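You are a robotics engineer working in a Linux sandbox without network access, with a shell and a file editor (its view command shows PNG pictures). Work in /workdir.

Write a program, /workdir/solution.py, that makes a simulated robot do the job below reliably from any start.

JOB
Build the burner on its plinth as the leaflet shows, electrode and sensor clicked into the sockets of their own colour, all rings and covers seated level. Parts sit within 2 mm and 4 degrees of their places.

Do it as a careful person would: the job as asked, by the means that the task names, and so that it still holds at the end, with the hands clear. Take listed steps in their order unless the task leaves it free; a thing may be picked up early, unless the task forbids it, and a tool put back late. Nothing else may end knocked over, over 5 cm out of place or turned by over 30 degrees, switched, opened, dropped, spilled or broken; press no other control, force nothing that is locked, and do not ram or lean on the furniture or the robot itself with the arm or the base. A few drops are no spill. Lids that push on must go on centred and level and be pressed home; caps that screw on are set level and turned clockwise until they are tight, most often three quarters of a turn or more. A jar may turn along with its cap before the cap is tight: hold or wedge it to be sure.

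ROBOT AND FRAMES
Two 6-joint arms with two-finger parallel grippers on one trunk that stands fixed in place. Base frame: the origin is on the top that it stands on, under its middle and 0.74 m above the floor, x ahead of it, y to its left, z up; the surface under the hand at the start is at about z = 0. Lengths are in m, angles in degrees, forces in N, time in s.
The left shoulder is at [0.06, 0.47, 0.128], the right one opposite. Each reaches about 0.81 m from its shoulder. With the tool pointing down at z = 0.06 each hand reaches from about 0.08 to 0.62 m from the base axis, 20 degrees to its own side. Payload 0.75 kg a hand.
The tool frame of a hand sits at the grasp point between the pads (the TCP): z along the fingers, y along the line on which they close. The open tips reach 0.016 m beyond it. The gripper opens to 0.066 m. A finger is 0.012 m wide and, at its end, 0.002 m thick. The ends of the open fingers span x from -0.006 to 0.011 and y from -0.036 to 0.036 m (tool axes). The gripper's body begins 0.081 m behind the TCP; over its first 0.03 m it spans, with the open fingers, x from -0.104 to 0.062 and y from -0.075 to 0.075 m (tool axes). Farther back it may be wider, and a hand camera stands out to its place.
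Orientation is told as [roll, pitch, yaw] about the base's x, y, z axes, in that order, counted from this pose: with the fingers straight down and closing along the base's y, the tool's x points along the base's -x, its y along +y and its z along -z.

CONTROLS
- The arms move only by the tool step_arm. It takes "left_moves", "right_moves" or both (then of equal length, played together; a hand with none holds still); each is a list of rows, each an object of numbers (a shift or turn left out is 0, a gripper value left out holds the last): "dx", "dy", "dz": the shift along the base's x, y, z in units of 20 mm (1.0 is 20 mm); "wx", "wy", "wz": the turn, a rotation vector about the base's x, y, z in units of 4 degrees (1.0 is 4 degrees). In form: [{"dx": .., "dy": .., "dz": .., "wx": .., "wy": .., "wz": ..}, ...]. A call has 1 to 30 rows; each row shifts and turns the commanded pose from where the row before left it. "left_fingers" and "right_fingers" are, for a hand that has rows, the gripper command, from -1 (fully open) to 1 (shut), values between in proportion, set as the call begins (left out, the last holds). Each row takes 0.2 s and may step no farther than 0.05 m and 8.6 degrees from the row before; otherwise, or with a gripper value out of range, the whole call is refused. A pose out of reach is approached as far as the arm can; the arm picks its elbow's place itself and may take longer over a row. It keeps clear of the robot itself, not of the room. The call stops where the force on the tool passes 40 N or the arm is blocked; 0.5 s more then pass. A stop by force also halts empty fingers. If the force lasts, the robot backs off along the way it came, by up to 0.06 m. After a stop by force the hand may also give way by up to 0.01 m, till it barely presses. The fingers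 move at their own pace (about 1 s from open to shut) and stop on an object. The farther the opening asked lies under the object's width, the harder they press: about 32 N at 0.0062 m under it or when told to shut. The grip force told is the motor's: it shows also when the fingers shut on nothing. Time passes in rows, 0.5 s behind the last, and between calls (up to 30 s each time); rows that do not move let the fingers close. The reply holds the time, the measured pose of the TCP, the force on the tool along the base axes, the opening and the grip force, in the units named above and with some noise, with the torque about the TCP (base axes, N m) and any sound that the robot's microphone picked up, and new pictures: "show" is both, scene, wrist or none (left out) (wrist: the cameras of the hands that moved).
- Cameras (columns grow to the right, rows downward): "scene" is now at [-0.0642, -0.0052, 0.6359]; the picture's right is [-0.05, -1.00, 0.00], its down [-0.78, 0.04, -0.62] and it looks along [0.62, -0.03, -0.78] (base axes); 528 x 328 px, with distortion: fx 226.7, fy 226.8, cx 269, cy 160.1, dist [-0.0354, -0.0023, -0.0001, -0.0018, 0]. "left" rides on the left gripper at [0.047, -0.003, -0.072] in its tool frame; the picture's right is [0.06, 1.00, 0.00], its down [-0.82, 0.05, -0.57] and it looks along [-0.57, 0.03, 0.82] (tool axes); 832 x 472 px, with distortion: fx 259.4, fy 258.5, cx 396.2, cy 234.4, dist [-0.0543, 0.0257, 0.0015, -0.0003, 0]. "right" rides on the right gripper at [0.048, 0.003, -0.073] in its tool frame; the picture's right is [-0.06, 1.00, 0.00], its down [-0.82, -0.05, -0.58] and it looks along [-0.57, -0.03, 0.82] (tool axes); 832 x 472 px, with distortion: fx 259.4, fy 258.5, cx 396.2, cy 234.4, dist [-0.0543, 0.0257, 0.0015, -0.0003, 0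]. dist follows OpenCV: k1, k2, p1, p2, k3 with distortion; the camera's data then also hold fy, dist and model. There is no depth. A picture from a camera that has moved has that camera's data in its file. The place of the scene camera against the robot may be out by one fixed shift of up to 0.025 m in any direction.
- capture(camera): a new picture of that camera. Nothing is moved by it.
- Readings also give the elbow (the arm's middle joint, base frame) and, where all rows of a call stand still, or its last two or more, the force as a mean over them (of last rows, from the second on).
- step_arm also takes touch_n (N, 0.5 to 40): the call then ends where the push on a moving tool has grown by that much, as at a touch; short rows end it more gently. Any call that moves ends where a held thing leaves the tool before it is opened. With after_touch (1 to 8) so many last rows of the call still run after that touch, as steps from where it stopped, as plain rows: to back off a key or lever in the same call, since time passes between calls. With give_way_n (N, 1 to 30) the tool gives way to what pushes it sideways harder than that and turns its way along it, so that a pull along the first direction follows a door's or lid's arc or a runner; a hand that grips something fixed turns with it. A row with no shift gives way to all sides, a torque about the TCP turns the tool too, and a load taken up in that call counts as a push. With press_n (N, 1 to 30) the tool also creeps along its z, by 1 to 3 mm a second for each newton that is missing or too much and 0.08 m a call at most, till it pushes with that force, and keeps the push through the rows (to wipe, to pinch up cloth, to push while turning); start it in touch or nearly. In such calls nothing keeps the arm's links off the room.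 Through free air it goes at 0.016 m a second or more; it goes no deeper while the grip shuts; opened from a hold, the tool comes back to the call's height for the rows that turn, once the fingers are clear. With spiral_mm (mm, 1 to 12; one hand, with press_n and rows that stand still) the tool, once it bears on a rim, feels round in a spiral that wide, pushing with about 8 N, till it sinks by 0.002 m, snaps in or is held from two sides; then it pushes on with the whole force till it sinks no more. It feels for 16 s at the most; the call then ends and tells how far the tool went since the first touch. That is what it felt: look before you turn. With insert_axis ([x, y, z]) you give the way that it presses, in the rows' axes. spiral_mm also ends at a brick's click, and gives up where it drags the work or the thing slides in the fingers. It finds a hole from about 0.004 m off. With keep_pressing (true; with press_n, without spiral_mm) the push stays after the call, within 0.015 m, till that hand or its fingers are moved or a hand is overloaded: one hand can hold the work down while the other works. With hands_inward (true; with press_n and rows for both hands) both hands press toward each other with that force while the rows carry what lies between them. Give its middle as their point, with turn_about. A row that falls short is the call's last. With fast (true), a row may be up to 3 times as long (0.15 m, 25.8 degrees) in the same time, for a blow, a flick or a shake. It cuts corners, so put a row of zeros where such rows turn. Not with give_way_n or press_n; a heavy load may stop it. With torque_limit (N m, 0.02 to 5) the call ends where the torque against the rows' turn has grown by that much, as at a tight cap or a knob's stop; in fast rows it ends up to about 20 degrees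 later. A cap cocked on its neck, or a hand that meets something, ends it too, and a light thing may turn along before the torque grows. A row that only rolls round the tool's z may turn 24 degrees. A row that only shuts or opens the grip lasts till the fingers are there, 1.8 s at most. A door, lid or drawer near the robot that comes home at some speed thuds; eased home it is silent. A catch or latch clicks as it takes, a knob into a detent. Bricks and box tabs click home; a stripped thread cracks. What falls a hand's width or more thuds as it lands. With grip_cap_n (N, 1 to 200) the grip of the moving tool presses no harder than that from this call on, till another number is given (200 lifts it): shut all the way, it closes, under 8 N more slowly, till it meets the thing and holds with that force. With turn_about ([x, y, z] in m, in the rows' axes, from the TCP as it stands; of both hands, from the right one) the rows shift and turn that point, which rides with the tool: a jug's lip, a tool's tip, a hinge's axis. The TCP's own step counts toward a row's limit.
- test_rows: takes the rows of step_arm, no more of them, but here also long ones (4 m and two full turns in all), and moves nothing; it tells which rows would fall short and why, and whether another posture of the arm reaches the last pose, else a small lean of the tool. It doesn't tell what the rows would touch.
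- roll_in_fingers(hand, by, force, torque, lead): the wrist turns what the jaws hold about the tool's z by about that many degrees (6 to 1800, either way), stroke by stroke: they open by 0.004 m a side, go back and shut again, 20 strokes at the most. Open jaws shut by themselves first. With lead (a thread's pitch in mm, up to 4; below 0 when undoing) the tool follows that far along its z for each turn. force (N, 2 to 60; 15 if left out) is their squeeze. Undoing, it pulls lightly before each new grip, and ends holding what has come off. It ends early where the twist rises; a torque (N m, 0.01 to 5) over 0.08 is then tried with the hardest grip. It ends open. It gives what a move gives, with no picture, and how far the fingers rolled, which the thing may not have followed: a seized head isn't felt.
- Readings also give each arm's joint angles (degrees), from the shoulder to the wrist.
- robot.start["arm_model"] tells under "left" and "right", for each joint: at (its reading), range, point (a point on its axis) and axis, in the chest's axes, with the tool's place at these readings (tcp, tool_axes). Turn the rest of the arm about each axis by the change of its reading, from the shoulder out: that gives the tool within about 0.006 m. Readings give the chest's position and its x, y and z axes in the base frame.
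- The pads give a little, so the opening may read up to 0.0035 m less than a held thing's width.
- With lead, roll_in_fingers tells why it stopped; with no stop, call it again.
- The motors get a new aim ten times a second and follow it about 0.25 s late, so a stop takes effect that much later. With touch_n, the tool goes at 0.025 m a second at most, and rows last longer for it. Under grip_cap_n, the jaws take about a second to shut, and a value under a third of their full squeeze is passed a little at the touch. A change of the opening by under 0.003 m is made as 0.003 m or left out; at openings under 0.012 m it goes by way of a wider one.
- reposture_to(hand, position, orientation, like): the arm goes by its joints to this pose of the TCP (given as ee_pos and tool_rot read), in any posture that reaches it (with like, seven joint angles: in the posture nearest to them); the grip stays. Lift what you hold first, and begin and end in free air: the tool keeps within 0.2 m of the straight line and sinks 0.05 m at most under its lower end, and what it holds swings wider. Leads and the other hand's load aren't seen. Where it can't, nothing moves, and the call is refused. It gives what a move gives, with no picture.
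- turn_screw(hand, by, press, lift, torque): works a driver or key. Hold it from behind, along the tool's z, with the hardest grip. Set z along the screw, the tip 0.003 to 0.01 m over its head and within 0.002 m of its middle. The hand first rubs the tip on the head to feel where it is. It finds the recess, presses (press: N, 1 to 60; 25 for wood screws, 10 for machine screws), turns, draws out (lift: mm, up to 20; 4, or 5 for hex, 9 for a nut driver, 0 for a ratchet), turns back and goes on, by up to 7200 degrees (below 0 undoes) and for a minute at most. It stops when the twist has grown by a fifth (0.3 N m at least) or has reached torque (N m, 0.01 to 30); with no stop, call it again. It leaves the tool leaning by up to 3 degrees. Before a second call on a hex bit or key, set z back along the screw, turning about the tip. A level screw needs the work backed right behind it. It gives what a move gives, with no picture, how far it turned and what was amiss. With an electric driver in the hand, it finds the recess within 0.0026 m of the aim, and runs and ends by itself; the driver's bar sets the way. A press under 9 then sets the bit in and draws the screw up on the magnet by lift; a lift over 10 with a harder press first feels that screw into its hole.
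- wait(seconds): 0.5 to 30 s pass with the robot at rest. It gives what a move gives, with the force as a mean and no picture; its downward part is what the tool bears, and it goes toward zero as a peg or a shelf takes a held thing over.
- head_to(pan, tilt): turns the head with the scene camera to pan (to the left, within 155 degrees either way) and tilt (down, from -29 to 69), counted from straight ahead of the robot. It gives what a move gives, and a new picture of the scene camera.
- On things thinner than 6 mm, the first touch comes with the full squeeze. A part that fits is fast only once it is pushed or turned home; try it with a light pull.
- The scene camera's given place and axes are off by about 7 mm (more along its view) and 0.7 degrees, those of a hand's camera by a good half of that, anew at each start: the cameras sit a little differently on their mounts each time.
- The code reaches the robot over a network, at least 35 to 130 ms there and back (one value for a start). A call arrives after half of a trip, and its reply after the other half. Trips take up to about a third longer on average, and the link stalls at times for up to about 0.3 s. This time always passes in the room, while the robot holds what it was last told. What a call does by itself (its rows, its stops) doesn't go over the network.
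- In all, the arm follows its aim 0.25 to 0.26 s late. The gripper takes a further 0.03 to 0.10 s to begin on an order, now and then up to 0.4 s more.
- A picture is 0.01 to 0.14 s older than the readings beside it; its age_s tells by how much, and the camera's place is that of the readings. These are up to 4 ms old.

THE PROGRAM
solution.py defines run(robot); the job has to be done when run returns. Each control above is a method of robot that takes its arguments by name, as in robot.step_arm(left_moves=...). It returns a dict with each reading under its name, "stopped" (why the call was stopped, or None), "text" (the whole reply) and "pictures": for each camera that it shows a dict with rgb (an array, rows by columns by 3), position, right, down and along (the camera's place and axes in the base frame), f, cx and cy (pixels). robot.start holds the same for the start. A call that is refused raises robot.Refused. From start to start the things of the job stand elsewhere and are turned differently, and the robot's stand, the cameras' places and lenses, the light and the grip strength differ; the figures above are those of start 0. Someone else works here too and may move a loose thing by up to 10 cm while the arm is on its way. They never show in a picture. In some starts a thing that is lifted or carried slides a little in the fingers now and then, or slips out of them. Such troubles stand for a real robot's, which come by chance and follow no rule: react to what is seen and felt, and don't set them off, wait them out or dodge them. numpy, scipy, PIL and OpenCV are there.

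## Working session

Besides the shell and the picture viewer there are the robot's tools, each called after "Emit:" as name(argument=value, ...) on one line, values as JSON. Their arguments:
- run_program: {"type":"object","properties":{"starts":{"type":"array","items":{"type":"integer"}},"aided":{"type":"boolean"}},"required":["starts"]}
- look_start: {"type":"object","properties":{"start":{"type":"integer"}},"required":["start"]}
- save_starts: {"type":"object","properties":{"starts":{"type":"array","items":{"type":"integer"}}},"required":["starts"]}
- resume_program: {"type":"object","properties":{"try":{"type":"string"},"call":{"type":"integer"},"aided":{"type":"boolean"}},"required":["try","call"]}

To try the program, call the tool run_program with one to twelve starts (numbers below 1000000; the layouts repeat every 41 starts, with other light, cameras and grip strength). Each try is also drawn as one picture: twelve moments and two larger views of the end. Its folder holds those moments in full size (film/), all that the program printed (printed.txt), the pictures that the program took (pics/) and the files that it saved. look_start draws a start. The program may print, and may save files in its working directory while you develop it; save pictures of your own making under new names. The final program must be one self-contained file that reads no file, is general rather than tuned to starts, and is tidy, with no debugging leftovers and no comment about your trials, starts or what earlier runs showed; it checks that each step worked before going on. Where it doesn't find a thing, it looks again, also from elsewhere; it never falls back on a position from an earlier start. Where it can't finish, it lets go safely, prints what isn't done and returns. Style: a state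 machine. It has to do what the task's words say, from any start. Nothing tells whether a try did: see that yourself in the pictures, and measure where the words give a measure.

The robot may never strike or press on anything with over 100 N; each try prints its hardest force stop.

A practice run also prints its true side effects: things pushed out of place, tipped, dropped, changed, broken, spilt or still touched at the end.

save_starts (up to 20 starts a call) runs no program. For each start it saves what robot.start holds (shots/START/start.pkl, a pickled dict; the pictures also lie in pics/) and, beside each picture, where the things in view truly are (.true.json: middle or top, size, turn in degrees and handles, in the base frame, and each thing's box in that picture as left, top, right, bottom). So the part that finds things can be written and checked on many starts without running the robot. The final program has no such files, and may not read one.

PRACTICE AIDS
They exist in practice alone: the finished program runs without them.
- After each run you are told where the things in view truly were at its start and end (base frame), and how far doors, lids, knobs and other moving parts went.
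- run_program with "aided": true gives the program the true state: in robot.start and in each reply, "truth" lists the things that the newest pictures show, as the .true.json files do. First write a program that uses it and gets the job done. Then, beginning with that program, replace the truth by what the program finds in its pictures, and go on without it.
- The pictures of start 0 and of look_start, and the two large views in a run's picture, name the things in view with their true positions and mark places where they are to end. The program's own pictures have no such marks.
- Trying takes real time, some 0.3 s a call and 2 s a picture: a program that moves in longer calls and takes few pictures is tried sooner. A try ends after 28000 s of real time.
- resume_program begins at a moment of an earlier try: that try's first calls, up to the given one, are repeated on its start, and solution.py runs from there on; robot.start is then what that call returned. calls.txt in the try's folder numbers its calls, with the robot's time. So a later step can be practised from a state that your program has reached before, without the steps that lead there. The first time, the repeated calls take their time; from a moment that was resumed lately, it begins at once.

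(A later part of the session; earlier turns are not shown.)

```bash
cd /workdir && sed -n 720,1130p solution.py
```

```text
    def swing(self, goal, **options):
        reply = self.send(self.led(self.arc_to(goal, self.joints)), **options)
        return reply

    def allows(self, *goals, margin=0.0):
        """Whether the robot finds the way through these poses in reach and clear of itself, by that margin."""
        goals = [shifted(goal, -margin * self.outward(goal)) for goal in goals]
        path = self.arc_to(goals[0], self.joints)
        for goal in goals[1:]:
            path = np.vstack([path, self.line_to(goal, path[-1], 0.03)])
        rows = self.rows_to(path[::-(len(path) // 30 + 1)][::-1], split=False)[0]
        text = self.ear.listen(self.robot.test_rows(**{self.side + '_moves': rows}))['text']
        return 'fall short' not in text

    def dipped(self, carried, height, joints=None):
        """The joint angles at which the shoulder alone brings a frame that rides with the tool to that height."""
        joints = self.joints if joints is None else joints
        for _ in range(4):
            place = (self.tool(joints) @ carried)[:3, 3]
            joints = joints + self.SHOULDER * (place[2] - height) / np.linalg.norm(place[:2] - self.pivots[0, :2])
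        return joints

    def lower_shoulder(self, angle):
        count = int(abs(angle) / (0.3 * DEG)) + 1
        self.send([self.aim + self.SHOULDER * angle * (i + 1) / count for i in range(count)], in_touch=True)

    def ease_shoulder(self):
        """Take the shoulder's aim back into its play, so that it neither creeps on nor bears down."""
        self.send([np.where(self.SHOULDER, self.joints + self.drag - 0.8 * self.PLAY, self.aim)], in_touch=True)

    def hover(self, carried, height):
        """Come down to that height through free air by the shoulder alone; what it then lags by is its drag."""
        for _ in range(5):
            way = (self.dipped(carried, height) - self.joints)[1]
            if way < 0.13 * DEG:
                break
            self.lower_shoulder(way)
            self.drag = np.clip((self.aim - self.joints)[1], 0.6 * DEG, 2 * DEG)

    def dip(self, carried, height):
        """From hovering go on down by the shoulder alone, so that the other joints stay as they are."""
        self.lower_shoulder((self.dipped(carried, height) - self.aim)[1] + self.drag)

    def sink(self, carried, height):
        """Dip to that height in steps that bear down only lightly, till there or held up."""
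        for _ in range(6):
            before, way = self.joints, (self.dipped(carried, height) - self.joints)[1]
            self.lower_shoulder(before[1] + self.drag + min(way, self.BEARING) - self.aim[1])
            if way < self.BEARING or (self.joints - before)[1] < 0.2 * self.BEARING:
                break

    def slide(self, goal, carried, height):
        """Dip through the goal and on to that height, or till held up, in short steps that the wrist keeps plumb."""
        for _ in range(20):
            now, lags = (self.tool() @ carried)[2, 3], self.aim - self.joints
            if now < height + 2 * MM or lags[1] > self.drag + self.BEARING:
                break
            ahead = self.tool(self.dipped(carried, min(now - 3 * MM, goal[2, 3]))) @ carried
            step = np.zeros(6)
            step[self.WRIST] = self.wrist_turns() @ (goal - ahead)[:2, 3]
            lead = np.clip(lags * np.sign(step), 0.7 * self.PLAY, 2 * self.PLAY)
            aim = np.where(np.abs(step) > 0.1 * DEG, self.joints + step + np.sign(step) * lead, self.aim)
            aim[1] = self.joints[1] + max(lags[1], self.drag) + self.BEARING / 2
            self.send([(self.aim + aim) / 2, aim], in_touch=True)

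    def wrist_turns(self):
        """The matrix that turns a level shift of the tool into turns of the wrist's first two joints."""
        return np.linalg.inv(self.kinematics(self.joints)[1][:2, self.WRIST])

    def stir(self):
        """While the shoulder bears down, lead the tool round a spiral with the wrist; tells whether it then sank."""
        start, wrist, across = self.joints, self.WRIST, self.wrist_turns()
        for index in range(1, 16):
            radius, angle = min(1 + 0.15 * index, 2.6) * MM * (index < 15), index * 65 * DEG
            aim, goal = self.aim.copy(), start[wrist] + across @ (radius * np.cos(angle), radius * np.sin(angle))
            aim[wrist] = goal + self.PLAY[wrist] * np.sign(goal - self.joints[wrist])
            self.send([aim], in_touch=True)
            if (self.joints - start)[1] > 0.4 * self.BEARING:
                return True
        return False

    def rise(self, height):
        """Go up by about that much by the shoulder alone."""
        start = np.where(self.SHOULDER, self.joints - self.PLAY, self.aim)
        way = self.dipped(np.eye(4), self.tool()[2, 3] + height) - self.joints
        self.send([start + way * share for share in np.linspace(0, 1, 5)], in_touch=True)

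    def steer(self, goal, carried, yaw_margin):
        """Turn base and wrist a little, so that a dip takes a frame that rides with the tool through the goal."""
        weights = 1 / np.array([0.6 * MM] * 3 + [1.3 * DEG, 1.3 * DEG, yaw_margin])
        for reluctance in np.linspace(1, 5, 12):
            joints = self.dipped(carried, goal[2, 3])
            tool = self.tool(joints)
            error = gap(goal, tool @ carried) * weights
            jacobian = self.kinematics(joints + self.offsets)[1]
            jacobian[:3] -= cross_matrix(tool[:3, :3] @ carried[:3, 3]) @ jacobian[3:]
            step = self.sparing_step(jacobian * weights[:, None], error, reluctance)
            if not step.any():
                break
            lead = np.maximum((self.aim - self.joints) * np.sign(step), 0.7 * self.PLAY)
            self.send([np.where(step, self.joints + step + np.sign(step) * lead, self.aim)], in_touch=True)

    def sparing_step(self, jacobian, error, reluctance):
        """The step of base and wrist that leaves the least error, counting a cost for each joint that is moved."""
        costs = reluctance * (0.25 + 0.5 * (jacobian ** 2).sum(0) * self.SCATTER ** 2)
        choices = []
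        for base, *wrist in itertools.product((False, True), repeat=4):
            used = np.array([base, True, False, *wrist])
            step, columns = np.zeros(6), jacobian[:, used]
            step[used] = np.linalg.solve(columns.T @ columns + np.eye(used.sum()) * 0.03 / DEG ** 2, columns.T @ error)
            choices.append((((error - jacobian @ step) ** 2).sum() + costs[used].sum(), step))
        return min(choices, key=lambda choice: choice[0])[1] * (1 - self.SHOULDER)

    def press(self, force):
        """Aim the soft joints further on, so that the tool bears down harder by that force."""
        way = self.kinematics(self.joints)[1][:3].T @ (-force * UP) / self.STIFFNESS
        self.send([self.aim + way / 2, self.aim + way], in_touch=True)

    def relax(self):
        self.send([(self.aim + self.joints) / 2, self.joints], in_touch=True)

    def fingers(self, width):
        return {self.side + '_fingers': float(np.clip(1 - 2 * width / WIDEST, -1, 1))}

    def grip(self, width):
        self.send([self.aim], in_touch=True, **self.fingers(width))

    def look(self):
        reply = self.send([self.aim], in_touch=True, show='wrist')
        view = View(reply['pictures'][self.side])
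        view.arm, view.joints, view.opening = self, self.joints, self.opening
        self.place(view)
        return view

    def place(self, view):
        """Give a picture of this hand its true camera frame, and mask the fingers in it."""
        view.frame = self.mount
        fingers = []
        for corners, outward in zip(finger_corners(view.opening), (1, -1)):
            pixels = view.pixels(corners * MM)
            edge = view.middle[0] + 1500 * outward
            fingers.append([(edge, pixels[0, 1] - 25), pixels[0] + (60 * outward, -5), *pixels,
                            4 * pixels[4] - 3 * pixels[3], (edge, 2000)])
        view.mask(fingers)
        view.frame = self.tool(view.joints) @ self.mount


# ---------------------------------------------------------------- finding the plinth and truing the arms on it

def find_square(views, shape, doubt):
    """The best fit of a shape with the plinth's outline anywhere on the table, up to quarter turns."""
    frames = Chart(3 * MM).spots(PLINTH_AFAR, [level_pose(0, 0, 0, yaw * DEG) for yaw in range(0, 90, 3)], views, 3)
    return max((fit(shape, frame, views, [0.01, 0.01, doubt, 100 * doubt * DEG, 100 * doubt * DEG, 3 * DEG]) for frame in frames),
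               key=BY_MATCH)


class Bench:
    """Both arms, trued on the plinth, and the plinth's frame."""

    # Stations from which a hand looks at the plinth: distance, spin, lean outward and lean sideways.
    FAR_STATIONS = ((0.17, 20, 12, 0), (0.12, 80, 5, 0))
    NEAR_STATIONS = ((0.08, 90, 0, 18), (0.08, 10, 30, 0), (0.07, -80, 0, 0), (0.08, -20, 8, -18))

    def __init__(self, robot):
        self.robot, self.ear = robot, Ear()
        self.arms = [Arm(robot, side, self.ear) for side in ('left', 'right')]
        self.plinth = None
        self.views, self.bearings = [], {}

    def park(self, arm):
        """Lift the hand and take it to its own side, out of the way."""
        goal = hand_pose((0.24, 0.42 * arm.sign, 0.24), 0.0)
        if np.linalg.norm(gap(goal, arm.tool())[:3]) < 0.05:
            return
        if arm.tool()[2, 3] < 0.12:
            arm.rise(0.135 - arm.tool()[2, 3])
        for _ in range(3):
            if arm.tool()[2, 3] > 0.11 and arm.allows(goal):
                break
            arm.glide(shifted(arm.tool(), 0.04 * UP + 0.03 * arm.outward(arm.tool())), in_touch=True)
        arm.swing(goal)

    def make_way(self, arm):
        self.park(next(other for other in self.arms if other is not arm))

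    def station(self, arm, target, distance, spin, lean, side_lean=0):
        """A pose in easy reach whose fingers point at the target, or as near to it as the arm gets."""
        heading = arm.heading(target)
        outward = np.array([np.cos(heading), np.sin(heading), 0])
        axes = (turn(UP * heading) @ turn([side_lean * DEG, -lean * DEG, 0])
                @ turn(UP * spin * DEG * arm.sign) @ FINGERS_DOWN)
        goals = [pose(target - distance * axes[:, 2] + outward * way * MM, axes)
                 for way in sorted(range(-200, 150, 10), key=abs)]
        return goals[int(np.argmax(arm.solve(goals)[1] > 6 * DEG))]

    def calibrate(self):
        """True both arms on the plinth, which has to stay where it is meanwhile."""
        self.views, self.bearings = [], {}
        for arm in self.arms:
            arm.set_errors(np.zeros(18))
        self.plinth = before = self.spot_plinth()
        for arm in self.arms:
            self.true_arm(arm)
        if np.linalg.norm(gap(self.spot_plinth(), before)[:2]) > 6 * MM:
            raise Trouble('the plinth was moved')
        self.views = list(self.bearings)
        self.turn_to_sockets()

    def spot_plinth(self):
        """The plinth's rough pose as the scene camera sees it, turning the head if need be."""
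        for arm in self.arms:
            self.park(arm)
        for pan in (0, 20, -20):
            view = View(self.robot.head_to(pan=pan, tilt=54)['pictures']['scene'])
            seen = find_square([view], PLINTH_AFAR, 0.01)
            if seen.match > 0.3:
                return level_pose(*seen.frame[:2, 3], 0, yaw_of(seen.frame))
        raise Trouble('the plinth was not found')

    def true_arm(self, arm):
        """Look at the plinth from several sides to learn where this hand and its camera really are."""
        self.make_way(arm)
        for stations, doubt in ((self.FAR_STATIONS, 0.06), (self.NEAR_STATIONS, 0.025)):
            for station in stations:
                goal = self.station(arm, carry(self.plinth, (0, 0, 0.045)), *station)
                if arm.allows(goal):
                    arm.swing(goal)
                    self.views.append(arm.look())
            own = [view for view in self.views if view.arm is arm]
            self.find_mount(arm, own)
            for view in own:
                if view not in self.bearings:
                    self.take_bearing(view, doubt)
            misfit = self.adjust()
        if misfit > 1 * MM or sum(view in self.bearings for view in own) < 4:
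            raise Trouble(f'the {arm.side} arm could not be trued on the plinth')

    def find_mount(self, arm, views):
        """The fingers show in every picture of a hand; where they do tells how its camera is mounted."""
        for view in views:
            view.frame = arm.nominal_mount
            view.mask([])
        shape = finger_shape(views[0].opening)
        seen = best_fit(shape, around(np.eye(4), grid(14 * MM, 1.4 * MM, 18 * MM, 2 * MM)), views, [0.01] * 3 + [0.3 * DEG] * 3)
        arm.mount = inverse(seen.frame) @ arm.nominal_mount
        for view in views:
            arm.place(view)

    def take_bearing(self, view, doubt):
        """Measure the plinth's pose in one picture, searching that far round where it is expected."""
        frame, spread = self.plinth, [0.01] * 3 + [4 * DEG] * 3
        if doubt:
            shifts = grid(doubt, doubt / 16, 0.45 * doubt, 0.11 * doubt)
            frame = best_fit(PLINTH_PLAIN, around(frame, shifts), [view], spread, 4, WIDE).frame
        jolts = around(frame, grid(0, 1, 3 * MM, 1.5 * MM), grid(3 * DEG, 0.75 * DEG, 1.5 * DEG, 0.75 * DEG), 45 * MM)
        seen = best_fit(PLINTH_PLAIN, jolts, [view], spread, 3)
        self.bearings.pop(view, None)
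        if seen.match > 0.3 and seen.count > 150:
            scatter = np.linalg.inv(seen.certainty + 1e-3 * np.eye(6)) + np.diag([0.1 * MM] * 3 + [0.03 * DEG] * 3) ** 2
            self.bearings[view] = (view.frame, seen.frame, np.linalg.inv(np.linalg.cholesky(scatter)))

    def adjust(self):
        """Fit the arms' errors and the plinth's pose to all bearings; tells the typical misfit that is left."""
        doubts = np.r_[np.array([0.8, 0.6, 0.8, 2.3, 2.3, 2.3]) * DEG, [0.5 * MM] * 3, [0.3 * DEG] * 3,
                       6 * MM, 6 * MM, 1.5 * MM, 0.3 * DEG, 0.3 * DEG, 0.1 * DEG]
        start = self.plinth

        def misfits(values):
            for arm, errors in zip(self.arms, values[3:].reshape(2, 18) * doubts):
                arm.set_errors(errors)
            self.plinth = nudged(start, np.array([values[0], values[1], 0, 0, 0, 5 * values[2]]) * 0.01)
            return [gap(camera @ inverse(view.arm.tool(view.joints) @ view.arm.mount) @ self.plinth, seen)
                    for view, (camera, seen, _) in self.bearings.items()]

        def residuals(values):
            weighted = [weight @ misfit for misfit, (_, _, weight) in zip(misfits(values), self.bearings.values())]
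            return np.concatenate(weighted + [values[:3] / 4, values[3:]])

        first = np.concatenate([np.zeros(3)] + [arm.errors / doubts for arm in self.arms])
        left = misfits(least_squares(residuals, first, loss='soft_l1', f_scale=2, ftol=1e-4).x)
        for view in self.views:
            view.arm.place(view)
        return np.median([np.linalg.norm(misfit[:3]) for misfit in left]) if left else np.inf

    def turn_to_sockets(self):
        """Of the plinth's four quarter turns, take the one at which its sockets lie where the model has them."""
        quarters = [self.plinth @ level_pose(0, 0, 0, quarter * np.pi / 2) for quarter in range(4)]
        self.plinth = max(quarters, key=lambda frame: fit(PLINTH_KEYS, frame, self.views, [1e-4] * 6, (1.5,)).match)

    def survey(self, arm, sideways):
        """Pictures from high up that cover this arm's half of the table."""
        self.make_way(arm)
        views = []
        for x, y, lean in ((0.22, 0.15, -10), (0.2, 0.3, -5), (0.33, 0.3, 0), (0.36, 0.3, 15)):
            goal = hand_pose((x, (y + sideways) * arm.sign, 0.26), 0.0, -lean * DEG)
            if arm.allows(goal):
                arm.swing(goal)
                views.append(arm.look())
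        return views

    def look_round(self, arm, place, count=2):
        """So many close pictures of a place, from different sides."""
        self.make_way(arm)
        by_burner = np.linalg.norm((place - self.plinth[:3, 3])[:2]) < 0.12
        views, distance = [], max(0.085, 0.13 - place[2] if by_burner else 0)
        for station in ((0, 8, 18), (0, 8, -18), (0, -12, 10), (0, 25, 0), (60, 0, 0), (-60, 0, 0)):
            goal = self.station(arm, place, distance, *station)
            if len(views) < count and arm.allows(goal):
                arm.swing(goal, **arm.fingers(WIDEST))
                views.append(arm.look())
        if not views:
            raise Trouble('no camera gets near it')
        return views


# ---------------------------------------------------------------- the parts

class Part:
    """A part of the burner: its looks, how it is gripped, where it goes, and where it was last seen.

    heights: of its foot on the plinth when it is home, where it has to be best centred, and when it is clear (mm).
    walls, hold: the radii of the two faces that are gripped, and the height at which they are (mm).
    lean: the lean of the fingers that lets the hand's camera see it best (degrees).
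    light, warm: the ranges of its brightness against the picture's, and of its red over its blue.
    tilts: how it may rest (degrees off upright).
    """

    def __init__(self, name, shape, heights, walls, hold, lean, light, warm, tilts):
        self.name, self.shape, self.light, self.warm, self.tilts = name, shape, light, warm, tilts
        self.slim, self.loose = shape in (PIN, TUBE), shape not in (PIN, TUBE, HEAD)
        self.round_shape = HEAD_ROUND if shape is HEAD else shape
        self.seat, self.entry, self.clear = UP * heights[0] * MM, heights[1] * MM, heights[2] * MM
        self.grip_point, self.width = np.array([0, np.mean(walls), hold]) * MM, np.ptp(walls) * MM
        self.by_wall, self.lean = min(walls) > 0, lean * DEG
        self.frame = self.taken_from = None
        self.not_at, self.tried_tools = collections.deque(maxlen=4), []
        self.maybe_on_seat = self.placed = False
        self.usual_match = 0.0

    def middle(self, frame=None):
        return carry(self.frame if frame is None else frame, UP * self.shape.height / 2)

    def lies(self):
        return tilt_of(self.frame) > 45 * DEG

    def may_have_fallen(self):
        """Whether it has been lifted and is not in its place; such a one can lean any way."""
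        return self.taken_from is not None and not self.placed

    def least_match(self):
        """The match from which a sighting counts; pins and what lies on its side show few clear edges."""
        return 0.2 if self.shape is PIN or self.lies() else 0.25

    def seats(self, spins):
        """Its poses on the plinth when it is set down; a lying tube is first stood up on one of the plinth's corners."""
        return np.vstack([spun(pose(place), spins) for place in (STANDS if self.shape is TUBE and self.lies() else [self.seat])])

    def backed_off(self, tool):
        """The pose of a tool that grips it, drawn back till the fingers are clear."""
        return tool @ pose(-UP * (self.shape.height - self.grip_point[2] + 14 * MM))

    def is_down(self, offset, slack=0.0):
        """Whether it is low and level enough at that offset from its seat."""
        rise, rocking = offset[2], np.hypot(*offset[3:5]) * self.shape.radius
        return rise < 1.7 * MM + slack and rocking < 2.5 * MM + slack

    def missed_at(self, place):
        return any(np.linalg.norm((place - other)[:2]) < 0.015 for other in self.not_at)

    def staleness(self, tools):
        """A cost for poses of a hand that are much like ones in which it was taken or set down in vain."""
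        return sum(3.0 * (np.linalg.norm(gap(tools, tool) / UNITS, axis=-1) < 25) for tool in self.tried_tools)

    def resting(self, tilt, ways=None):
        """The frames, one for each way that it may be tipped so far, in which it rests on the table's origin."""
        frames = []
        for way in np.linspace(0, 2 * np.pi, ways or (1 if tilt == 0 else 8 if tilt < 60 else 24), endpoint=False):
            axes = turn(np.array([np.cos(way), np.sin(way), 0]) * tilt * DEG)
            frames.append(pose((*-axes[:2, 2] * self.shape.height / 2, -(self.shape.points @ axes[2]).min()), axes))
        return frames

    def guesses(self, attitudes, place, floors, views, width):
        """For each attitude the best pose near the place and on one of the floors, the likeliest first."""
        shifts = np.vstack([grid(width, 1.5 * MM) + (place[0], place[1], floor) for floor in floors])
        found = []
        for frames in (around(attitude, shifts) for attitude in attitudes):
            scores = edge_scores(self.round_shape, frames, views, 80)
            found.append((scores.max(), frames[scores.argmax()]))
        return [frame for _, frame in sorted(found, key=lambda guess: -guess[0])]

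    def examine(self, place, floors, views, width=6 * MM):
        """The pose, in one of the ways it usually rests, that fits best with its middle near that place."""
        views = [view for view in views if view.shows(view.pixels(place))] or views
        attitudes = [frame for tilt in self.tilts for frame in self.resting(tilt)]
        if self.may_have_fallen() and not self.slim:
            attitudes += self.resting(20, 12) + self.resting(30, 18)
        frame = max((self.settle(self.round_shape, guess, views, 5 * DEG)
                     for guess in self.guesses(attitudes, place, floors, views, width)[:3]), key=BY_MATCH).frame
        return self.appraise(frame, views)

    def rummage(self, place, floors, views):
        """The pose, however it lies or leans, that fits best with its middle roughly at that place."""
        steepest, step = (180, 10) if self.slim else (48, 6)
        attitudes = [frame for tilt in range(0, steepest + 1, step)
                     for frame in self.resting(tilt, 1 + int(360 / step * np.sin(tilt * DEG)))]
        found = []
        for guess in self.guesses(attitudes, place, floors, views, 15 * MM)[:12]:
            turns = grid(step / 2 * DEG, step / 4 * DEG) @ guess[:3, :3].T
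            jolts = around(guess, grid(2 * MM, MM, 3 * MM, 1.5 * MM), turns, self.shape.height / 2)
            frame = best_fit(self.round_shape, jolts, views, [2 * MM] * 3 + [4 * DEG] * 3, 1, CLOSE[1:]).frame
```

```bash
cd /workdir && sed -n 1130,1500p solution.py
```

```text
            frame = best_fit(self.round_shape, jolts, views, [2 * MM] * 3 + [4 * DEG] * 3, 1, CLOSE[1:]).frame
            found.append(self.appraise(frame, views))
        return max(found, key=BY_MATCH)

    def appraise(self, frame, views):
        """Finish a fit of its round outline: turn the head by its spokes, and doubt a wide part that is mostly hidden."""
        if self.shape is HEAD:
            turns = around(frame, turns=np.outer(np.arange(0, 360, 2) * DEG, frame[:3, 2]))
            frame = best_fit(HEAD_KEYS, turns, views, [1e-4] * 5 + [2 * DEG]).frame
        seen = self.confirm(frame, views, UNITS, FINE)
        if not self.slim:
            unhidden = sum(len(view.behind().outline(self.shape, seen.frame)[0]) for view in views)
            seen.match *= min(seen.count / (0.7 * unhidden + 1), 1) ** 2
        return seen

    @staticmethod
    def settle(shape, guess, views, tilt):
        """The best fit within a few millimetres of a guess whose tilt is that doubtful."""
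        jolts = around(guess, grid(2.4 * MM, 0.8 * MM, 3 * MM, 1.5 * MM))
        return best_fit(shape, jolts, views, [2 * MM] * 3 + [tilt] * 3, 2, CLOSE[1:])

    def follow(self, views):
        """The best fit near where it was measured; on its side it shows its height poorly, and is left at that."""
        if self.lies():
            spread = [2 * MM, 2 * MM, 0.02 * MM, 0.02 * DEG, 0.02 * DEG, DEG]
            return best_fit(self.shape, around(self.frame, grid(6 * MM, 0.75 * MM)), views, spread, 5)
        return fit(self.shape, self.settle(self.shape, self.frame, views, DEG).frame, views, UNITS, FINE)

    def refine(self, guess, views):
        return self.confirm(self.settle(self.shape, guess, views, DEG).frame, views, UNITS, FINE)

    def confirm(self, guess, views, spread, reaches=CLOSE, expected=False):
        """Fit it from a guess, marking the match down for chance edges and for a colour that is not the part's.

        Glare can pale a colour, so that counts for less where the part is expected.
        """
        seen = fit(self.shape, guess, views, spread, reaches)
        tint = tint_of(self.round_shape, seen.frame, views)
        misses = [max(low - value, value - high, 0) for value, (low, high) in zip(tint, (self.light, self.warm))]
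        seen.match *= np.clip(purity(self.shape, seen.frame, views) / 0.55, 0, 1) ** 2
        seen.match *= max(np.exp(-(misses[0] / 0.16) ** 2 - (misses[1] / 0.1) ** 2), 0.7 if expected else 0)
        return seen


def tint_of(shape, frame, views):
    """The brightness and the warmth of the colour that the pictures have on a shape."""
    colours = np.vstack([view.colours(shape, frame) / view.brightness for view in views])
    red, green, blue = np.median(colours, 0) if len(colours) else np.zeros(3)
    return (red + green + blue) / 3, (red - blue) / (red + blue + 1e-6)


def burner_parts():
    """The parts in the leaflet's order."""
    white, copper = ((0.55, 3), (0.05, 0.35)), ((0.3, 1.15), (0.39, 1))
    steel, mirror = ((0.55, 3), (0.03, 0.47)), ((0.5, 3), (0.03, 0.62))
    brass, black = ((0.33, 3), (0.33, 1)), ((0, 0.56), (0.03, 0.33))
    return [Part('spark electrode', PIN, (32.4, 40.5, 42.5), (-5.1, 5.1), 22, 15, *white, (0, 90)),
            Part('flame sensor', PIN, (32.4, 40.5, 42.5), (-5.1, 5.1), 22, 15, *copper, (0, 90)),
            Part('mixing tube', TUBE, (32.7, 42.5, 45), (-13.5, 13.5), 23, 20, *mirror, (0, 90)),
            Part('spoked head', HEAD, (39, 61, 69), (43.3, 60), 13, 10, *steel, (0, 8)),
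            Part('brass ring', BRASS_RING, (55, 58, 61), (48.2, 60), 12.5, 10, *brass, (0, 10)),
            Part('black ring', BLACK_RING, (63, 65, 69), (42.75, 62.5), 9, 10, *black, (0, 10)),
            Part('brass crown', CROWN, (55.2, 64, 68.3), (-22, 22), 12, 15, *brass, (0, 12, 22, 32)),
            Part('black cover', COVER, (67.6, 70, 74.2), (-24.5, 24.5), 9, 15, *black, (0, 12, 22, 32))]


# ---------------------------------------------------------------- what lies where

class Table:
    """The boards, the pins' holder, the loose parts and the burner as far as it is built."""

    def __init__(self, bench):
        self.bench, self.parts = bench, burner_parts()
        self.chart = Chart(1.5 * MM)
        self.boards, self.holder, self.stages = [], None, []
        self.earlier_views, self.earlier_frames = [], []

    def assign_sockets(self):
        """The copper sensor goes to the warmer of the two sockets, the white electrode to the other."""
        warmths = [tint_of(Shape([socket]), self.bench.plinth, self.bench.views)[1] for socket in PLINTH_SOCKETS]
        for part, index in zip(self.parts, np.argsort(warmths)):
            part.seat[:2] = np.array(SOCKETS[index]) * MM
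        self.stages = [PLINTH]
        for part in self.parts:
            self.stages.append(self.stages[-1].joined(part.shape, part.seat / MM))

    def next_part(self):
        return next((part for part in self.parts if not part.placed), None)

    def set_pins(self):
        """The pins that stand in their sockets."""
        return [part for part in self.parts if part.shape is PIN and part.placed]

    def burner(self):
        """The shape of the plinth with all that is on it."""
        return self.stages[sum(part.placed for part in self.parts)]

    def core(self):
        """The same without the rings and covers, which have some play."""
        return self.stages[sum(part.placed for part in self.parts[:4])]

    def travel_height(self):
        """The height at which a part's foot passes over everything."""
        return max(self.burner().height, 0.058) + 0.025

    def cluttered(self, views):
        """The pictures with the holder and the burner as things that hide loose parts."""
        return [view.behind((HOLDER_TOP, self.holder), (self.burner(), self.bench.plinth)) for view in views]

    def find_plinth(self, views):
        """Find the plinth anew; of its quarter turns, the one nearest to what it had is taken."""
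        bench = self.bench
        frame = find_square(views, PLINTH_AFAR, MM).frame
        quarters = np.round(wrap(yaw_of(bench.plinth) - yaw_of(frame)) / (np.pi / 2))
        frame = level_pose(*frame[:2, 3], 0, yaw_of(frame) + quarters * np.pi / 2)
        seen = fit(self.burner(), frame, views, [3 * MM, 3 * MM, MM, 0.3 * DEG, 0.3 * DEG, 2 * DEG])
        if seen.match < 0.2:
            raise Trouble('the plinth was not found')
        bench.plinth = level_pose(*seen.frame[:2, 3], 0, yaw_of(seen.frame))

    def find_fixtures(self, views):
        """Find the green boards and the pins' holder."""
        green, cover = 0, 0
        for view in views:
            image, shown = self.chart.laid(view, 12 * MM)
            green = green + shown * (image[..., 1] - image[..., 0]) / (image[..., 1] + image[..., 0] + 1)
            cover = cover + shown
        green = cv2.morphologyEx(np.uint8(green > 0.015 * cover), cv2.MORPH_OPEN, np.ones((5, 5)))
        self.boards = [cv2.convexHull(contour) for contour in cv2.findContours(green, cv2.RETR_EXTERNAL, cv2.CHAIN_APPROX_SIMPLE)[0]
                       if cv2.contourArea(contour) * self.chart.step ** 2 > 0.01]
        if not self.parts[1].placed:
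            self.find_holder(views)

    def find_holder(self, views):
        filled = HOLDER.joined(PIN, HOLDER_PLACES[0]).joined(PIN, HOLDER_PLACES[1])
        frames = self.chart.spots(HOLDER, [level_pose(0, 0, 0, yaw * DEG) for yaw in range(0, 180, 6)], views, 8)
        frames += [] if self.holder is None else [self.holder]
        seen = max((fit(filled, frame, views, [5 * MM, 5 * MM, MM, 0.2 * DEG, 0.2 * DEG, 3 * DEG]) for frame in frames),
                   key=BY_MATCH)
        self.holder = seen.frame

    def relief(self, without=None, loose=True):
        """For each cell of the chart the height of what stands there."""
        heights = np.zeros(self.chart.places.shape[:2], np.float32)
        for board in self.boards:
            cv2.fillConvexPoly(heights, board, 12 * MM)
            cv2.polylines(heights, [board], True, 12 * MM, 5)
        for shape, frame in ((HOLDER, self.holder), (PLINTH_BLOCK, self.bench.plinth)):
            cells = np.int32(self.chart.cells(carry(frame, shape.points))[::-1]).T
            cv2.fillConvexPoly(heights, cv2.convexHull(cells), shape.height)
        things = [(self.burner(), self.bench.plinth)]
        things += [(part.shape, part.frame) for part in self.parts
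                   if loose and not part.placed and part.frame is not None and part is not without]
        for shape, frame in things:
            points = carry(frame, np.vstack([shape.skin, shape.points]))
            np.maximum.at(heights, self.chart.cells(points), points[:, 2])
        return heights

    def over(self, frame, half_x, half_y):
        """The cells of the chart that lie in a rectangle about the frame."""
        local = (self.chart.places - frame[:2, 3]) @ frame[:2, :2]
        return (np.abs(local) < (half_x, half_y)).all(2)

    def within(self, place, radius):
        return np.linalg.norm(self.chart.places - place[:2], axis=2) < radius

    def floors(self, part, place):
        """The heights on which the part may rest with its middle near that place."""
        heights = self.relief(part, loose=part.may_have_fallen())[self.within(place, max(part.shape.radius, 0.015))]
        return np.linspace(heights.min(), heights.max(), 1 + int(np.ceil(np.ptp(heights) / (6.1 * MM))))

    def in_reach(self):
        near_base = [self.within(arm.pivots[0], 0.13) for arm in self.bench.arms]
        return (self.chart.places[..., 0] < 0.53) & ~np.any(near_base, 0)

    def free_for(self, part):
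        """The cells in reach where the part was not looked for in vain, and nothing else is known to be."""
        free = self.in_reach() & ~self.over(self.holder, 0.055, 0.018)
        for other in self.parts:
            if other is not part and not other.placed and other.frame is not None:
                free &= ~self.within(other.middle(), max(other.shape.radius, 0.01))
        for place in part.not_at:
            free &= ~self.within(place, 0.015)
        return free

    def on_seat(self, part, views):
        """The part as found on its seat."""
        return part.refine(self.bench.plinth @ pose(part.seat), [view.behind((self.burner(), self.bench.plinth)) for view in views])

    def sightings(self, part, views):
        """Batches of the part's likeliest poses, each with the odds of that kind of place."""
        if part.maybe_on_seat:
            yield 1, [self.on_seat(part, views)]
        if part.shape is PIN:
            frames = [self.holder @ pose(np.array(place) * MM) for place in HOLDER_PLACES]
            yield 3, [part.confirm(frame, views, [MM, MM, MM / 4] + [DEG] * 3) for frame in frames
                      if not part.missed_at(part.middle(frame))]
        free, plinth = self.free_for(part), self.over(self.bench.plinth, 0.1, 0.1)
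        for floors, region, odds in (((0, 12), free & ~plinth, 1), ((32, 45, 60), free & plinth, 1 if part.may_have_fallen() else 0.7)):
            for share, places in self.likely_places(part, views, floors, region):
                yield odds * share, [part.examine(place, self.floors(part, place), views) for place in places]

    def likely_places(self, part, views, floors, region):
        """Batches of places in the region, each with its odds: by the upright outline, by colour, by a tipped outline."""
        def by_outline(tilt, heights):
            attitudes = part.resting(tilt, 24 if part.slim else 12)[:12 if tilt else 1]
            frames = [shifted(frame, UP * height * MM) for height in heights for frame in attitudes]
            keep = 3 if part.shape.radius > 0.05 else 6
            return [part.middle(frame) for frame in self.chart.spots(part.round_shape, frames, views, keep, region)]

        yield 1, by_outline(0, floors)
        if part.slim:
            yield 1, self.chart.blobs(part.shape, floors[0] * MM, views, 4, region)
            yield 0.8, by_outline(90, floors)
        elif part.may_have_fallen():
            yield 1, by_outline(25, {6, floors[0]})

    def far_from_way(self, part, frame):
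        """Whether the part has been lifted, and that pose is far from the way on which it was to be carried."""
        if not part.may_have_fallen():
            return False
        way = np.linspace(part.taken_from[:2, 3], self.bench.plinth[:2, 3], 20)
        return np.linalg.norm(way - frame[:2, 3], axis=1).min() > 0.15

    def search(self, part, views):
        """Look for a part all over these pictures; it is left with the best pose found, or with none."""
        part.frame, best = None, 0.12
        for odds, batch in self.sightings(part, self.cluttered(views)):
            for seen in batch:
                rating = seen.match * odds * (0.6 if self.far_from_way(part, seen.frame) else 1)
                if rating > best:
                    part.frame, best = seen.frame, rating
            if best > 0.36:
                break

    def novelty(self, part, place):
        """How likely a change at that place is to be the fallen part, rather than what is known to have moved."""
        for other, old in zip(self.parts, self.earlier_frames):
            ends = [other.middle(frame)[:2] for frame in (old, other.frame) if frame is not None]
            stayed = len(ends) == 2 and np.linalg.norm(ends[1] - ends[0]) < 0.01
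            if not stayed and any(np.linalg.norm(end - place[:2]) < other.shape.radius + 0.015 for end in ends):
                return 0.6 if other is part else 0.3
        return 1

    def track_down(self, part, views):
        """Guess where a slim part has fallen: onto its seat, back to where it was taken, or where the table has changed."""
        cluttered = self.cluttered(views)
        frames = [seen.frame for seen in [self.on_seat(part, cluttered)] if part.maybe_on_seat and seen.match > 0.25]
        frames += [seen.frame for seen in [part.refine(part.taken_from, cluttered)] if seen.match > 0.12]
        changes = self.chart.changes(views, self.earlier_views, self.relief(loose=False) + 7 * MM, 20, self.in_reach())
        changes.sort(key=lambda change: -change[1] * self.novelty(part, change[0]))
        frames += [pose(place - UP * part.shape.height / 2) for place, _ in changes]
        part.frame = next((frame for frame in frames[:3] if not part.missed_at(part.middle(frame))), None)

    def search_all(self, views):
        """Look for all loose parts, the large ones first, and last a slim one that may have fallen."""
        loose = [part for part in self.parts if not part.placed]
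        tumbled = [part for part in loose if part.slim and part.may_have_fallen()]
        for part in loose:
            part.frame = None
        for part in sorted(loose, key=lambda part: (part in tumbled, -part.shape.radius)):
            if part in tumbled:
                self.track_down(part, views)
            if part.frame is None:
                self.search(part, views)
        if not tumbled:
            self.earlier_views, self.earlier_frames = views, [part.frame for part in self.parts]


# ---------------------------------------------------------------- choosing how to grip and how to set down

PAD = np.array([3.0, 0, 11.0]) * MM
SPARES = np.array([7, 4.5, 3]) * MM


class Room:
    """Rates poses of a hand by how easily the arm reaches them and how much room there is round it."""

    GAPS = ((1, 12.0), (2, 3.0), (3, 1.0), (5, 0.3))

    def __init__(self, table, without=None):
        self.chart, self.travel_height = table.chart, table.travel_height()
        relief = table.relief(without)
        self.reliefs = [cv2.dilate(relief, cv2.getStructuringElement(cv2.MORPH_ELLIPSE, (2 * cells + 1,) * 2))
                        for cells, _ in self.GAPS]

    def crowding(self, tools, opening):
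        fingers, body = (points @ tools[:, :3, :3].transpose(0, 2, 1) + tools[:, None, :3, 3] for points in hand_points(opening))
        cells, costs = self.chart.cells(fingers), 0
        for relief, (_, weight) in zip(self.reliefs, self.GAPS):
            depths = (relief[cells] - fingers[..., 2] + 1.5 * MM).clip(0, 4 * MM) / (4 * MM)
            costs = costs + weight * (depths.max(1) + 4 * depths.mean(1))
        low = (self.reliefs[-1][self.chart.cells(body)] - body[..., 2]).max(1) + 0.015
        far = (body[..., 0] - 0.72 * body[..., 2]).max(1) - 0.46
        return costs + (low.clip(0) / 0.005) ** 2 + (far.clip(0) / 0.03) ** 2

    def openings(self, tools, width):
        """For each pose the best opening round a thing that wide, and its cost."""
        openings = np.minimum(width + 2 * SPARES, WIDEST)
        costs = np.array([self.crowding(tools, opening) + index for index, opening in enumerate(openings)])
        return openings[costs.argmin(0)], costs.min(0)

    def strain(self, arm, tools):
        joints, margins = arm.solve(tools)
        above = tools.copy()
        above[:, 2, 3] = self.travel_height + 0.035
        margins = np.minimum(margins, arm.solve(above, joints)[1])
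        costs = (12 * DEG / margins.clip(DEG)) ** 2 + (joints[:, 3] / (35 * DEG)) ** 2 + (joints[:, 5] / (110 * DEG)) ** 2
        wrists = (tools[:, :2, 3] - 0.2 * tools[:, :2, 2])[:, None]
        forearms = wrists + np.linspace(0, 0.5, 6)[:, None] * (arm.pivots[0, :2] - wrists)
        by_trunk = (0.2 - np.linalg.norm(forearms, axis=2).min(1)).clip(0)
        return np.where(margins > 2 * DEG, costs + (by_trunk / 0.015) ** 2, np.inf)


def grips_on(part):
    """Ways to hold the part, as poses of the tool in its frame, each with a cost; the fingers close along its y."""
    leans = np.arange(-60, 61, 5) if part.lies() else np.arange(-30, 31, 6)
    for flip in (0, np.pi) if part.by_wall else (0,):
        for lean in leans * DEG:
            for back in (0, 3.5 * MM) if part.lies() else (0,):
                grip = hand_pose(part.grip_point, flip, -lean) @ pose(-PAD - UP * back)
                yield grip, ((lean - part.lean) / (18 * DEG)) ** 2 + back / (2 * MM)


def plan_grasps(table, part):
    """Ways (arm, tool pose in the part's frame, opening) to take the part so that it can be set down, best first."""
    spins = np.arange(0, 360, 7.5) * DEG
    before, after = Room(table), Room(table, part)
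    seats = table.bench.plinth @ part.seats(spins)
    plans = []
    for grip, cost in grips_on(part):
        picks, places = spun(part.frame, spins) @ grip, seats @ grip
        openings, crowding = before.openings(picks, part.width)
        taking, setting = cost + crowding + part.staleness(picks), after.openings(places, part.width)[1]
        for arm in table.bench.arms:
            placing = setting + after.strain(arm, places)
            costs = taking + before.strain(arm, picks) + (placing if part.shape is HEAD else placing.min())
            plans += [(costs[i], arm, level_pose(0, 0, 0, spins[i]) @ grip, openings[i]) for i in np.argsort(costs)[:13:4]]
    return ranked(plans)


def plan_presses(table, part):
    """Ways (arm, tool pose in the part's frame, opening) to take a pin by its tip, best first."""
    room, opening = Room(table, part), 18 * MM
    leans, spins = np.array(list(itertools.product(range(0, 31, 6), range(0, 360, 15)))).T * DEG
    tools = np.array([hand_pose(carry(part.frame, PIN_TIP), spin, -lean) @ pose(-PAD) for lean, spin in zip(leans, spins)])
    costs = room.crowding(tools, opening) + (leans / (7 * DEG)) ** 2
    return ranked([(cost, arm, inverse(part.frame) @ tool, opening)
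                   for arm in table.bench.arms for cost, tool in zip(costs + room.strain(arm, tools), tools)])


def ranked(plans):
    plans = sorted((plan for plan in plans if np.isfinite(plan[0])), key=lambda plan: plan[0])
    if not plans:
        raise Trouble('it is out of reach')
    return [plan[1:] for plan in plans]


def plan_seats(table, part, arm, held):
    """The part's poses in the plinth's frame in which the arm can set it down as it holds it, best first."""
    seats = part.seats(np.zeros(1) if part.shape is HEAD else np.arange(0, 360, 5) * DEG)
    tools, room = table.bench.plinth @ seats @ inverse(held), Room(table, part)
    costs = room.openings(tools, part.width)[1] + room.strain(arm, tools) + part.staleness(tools)
    return [seats[i] for i in np.argsort(costs) if np.isfinite(costs[i])]


# ---------------------------------------------------------------- the job

class Hold:
    """A part in a hand: its frame in the tool's, as last measured, and as it was taken or has slid since."""
```

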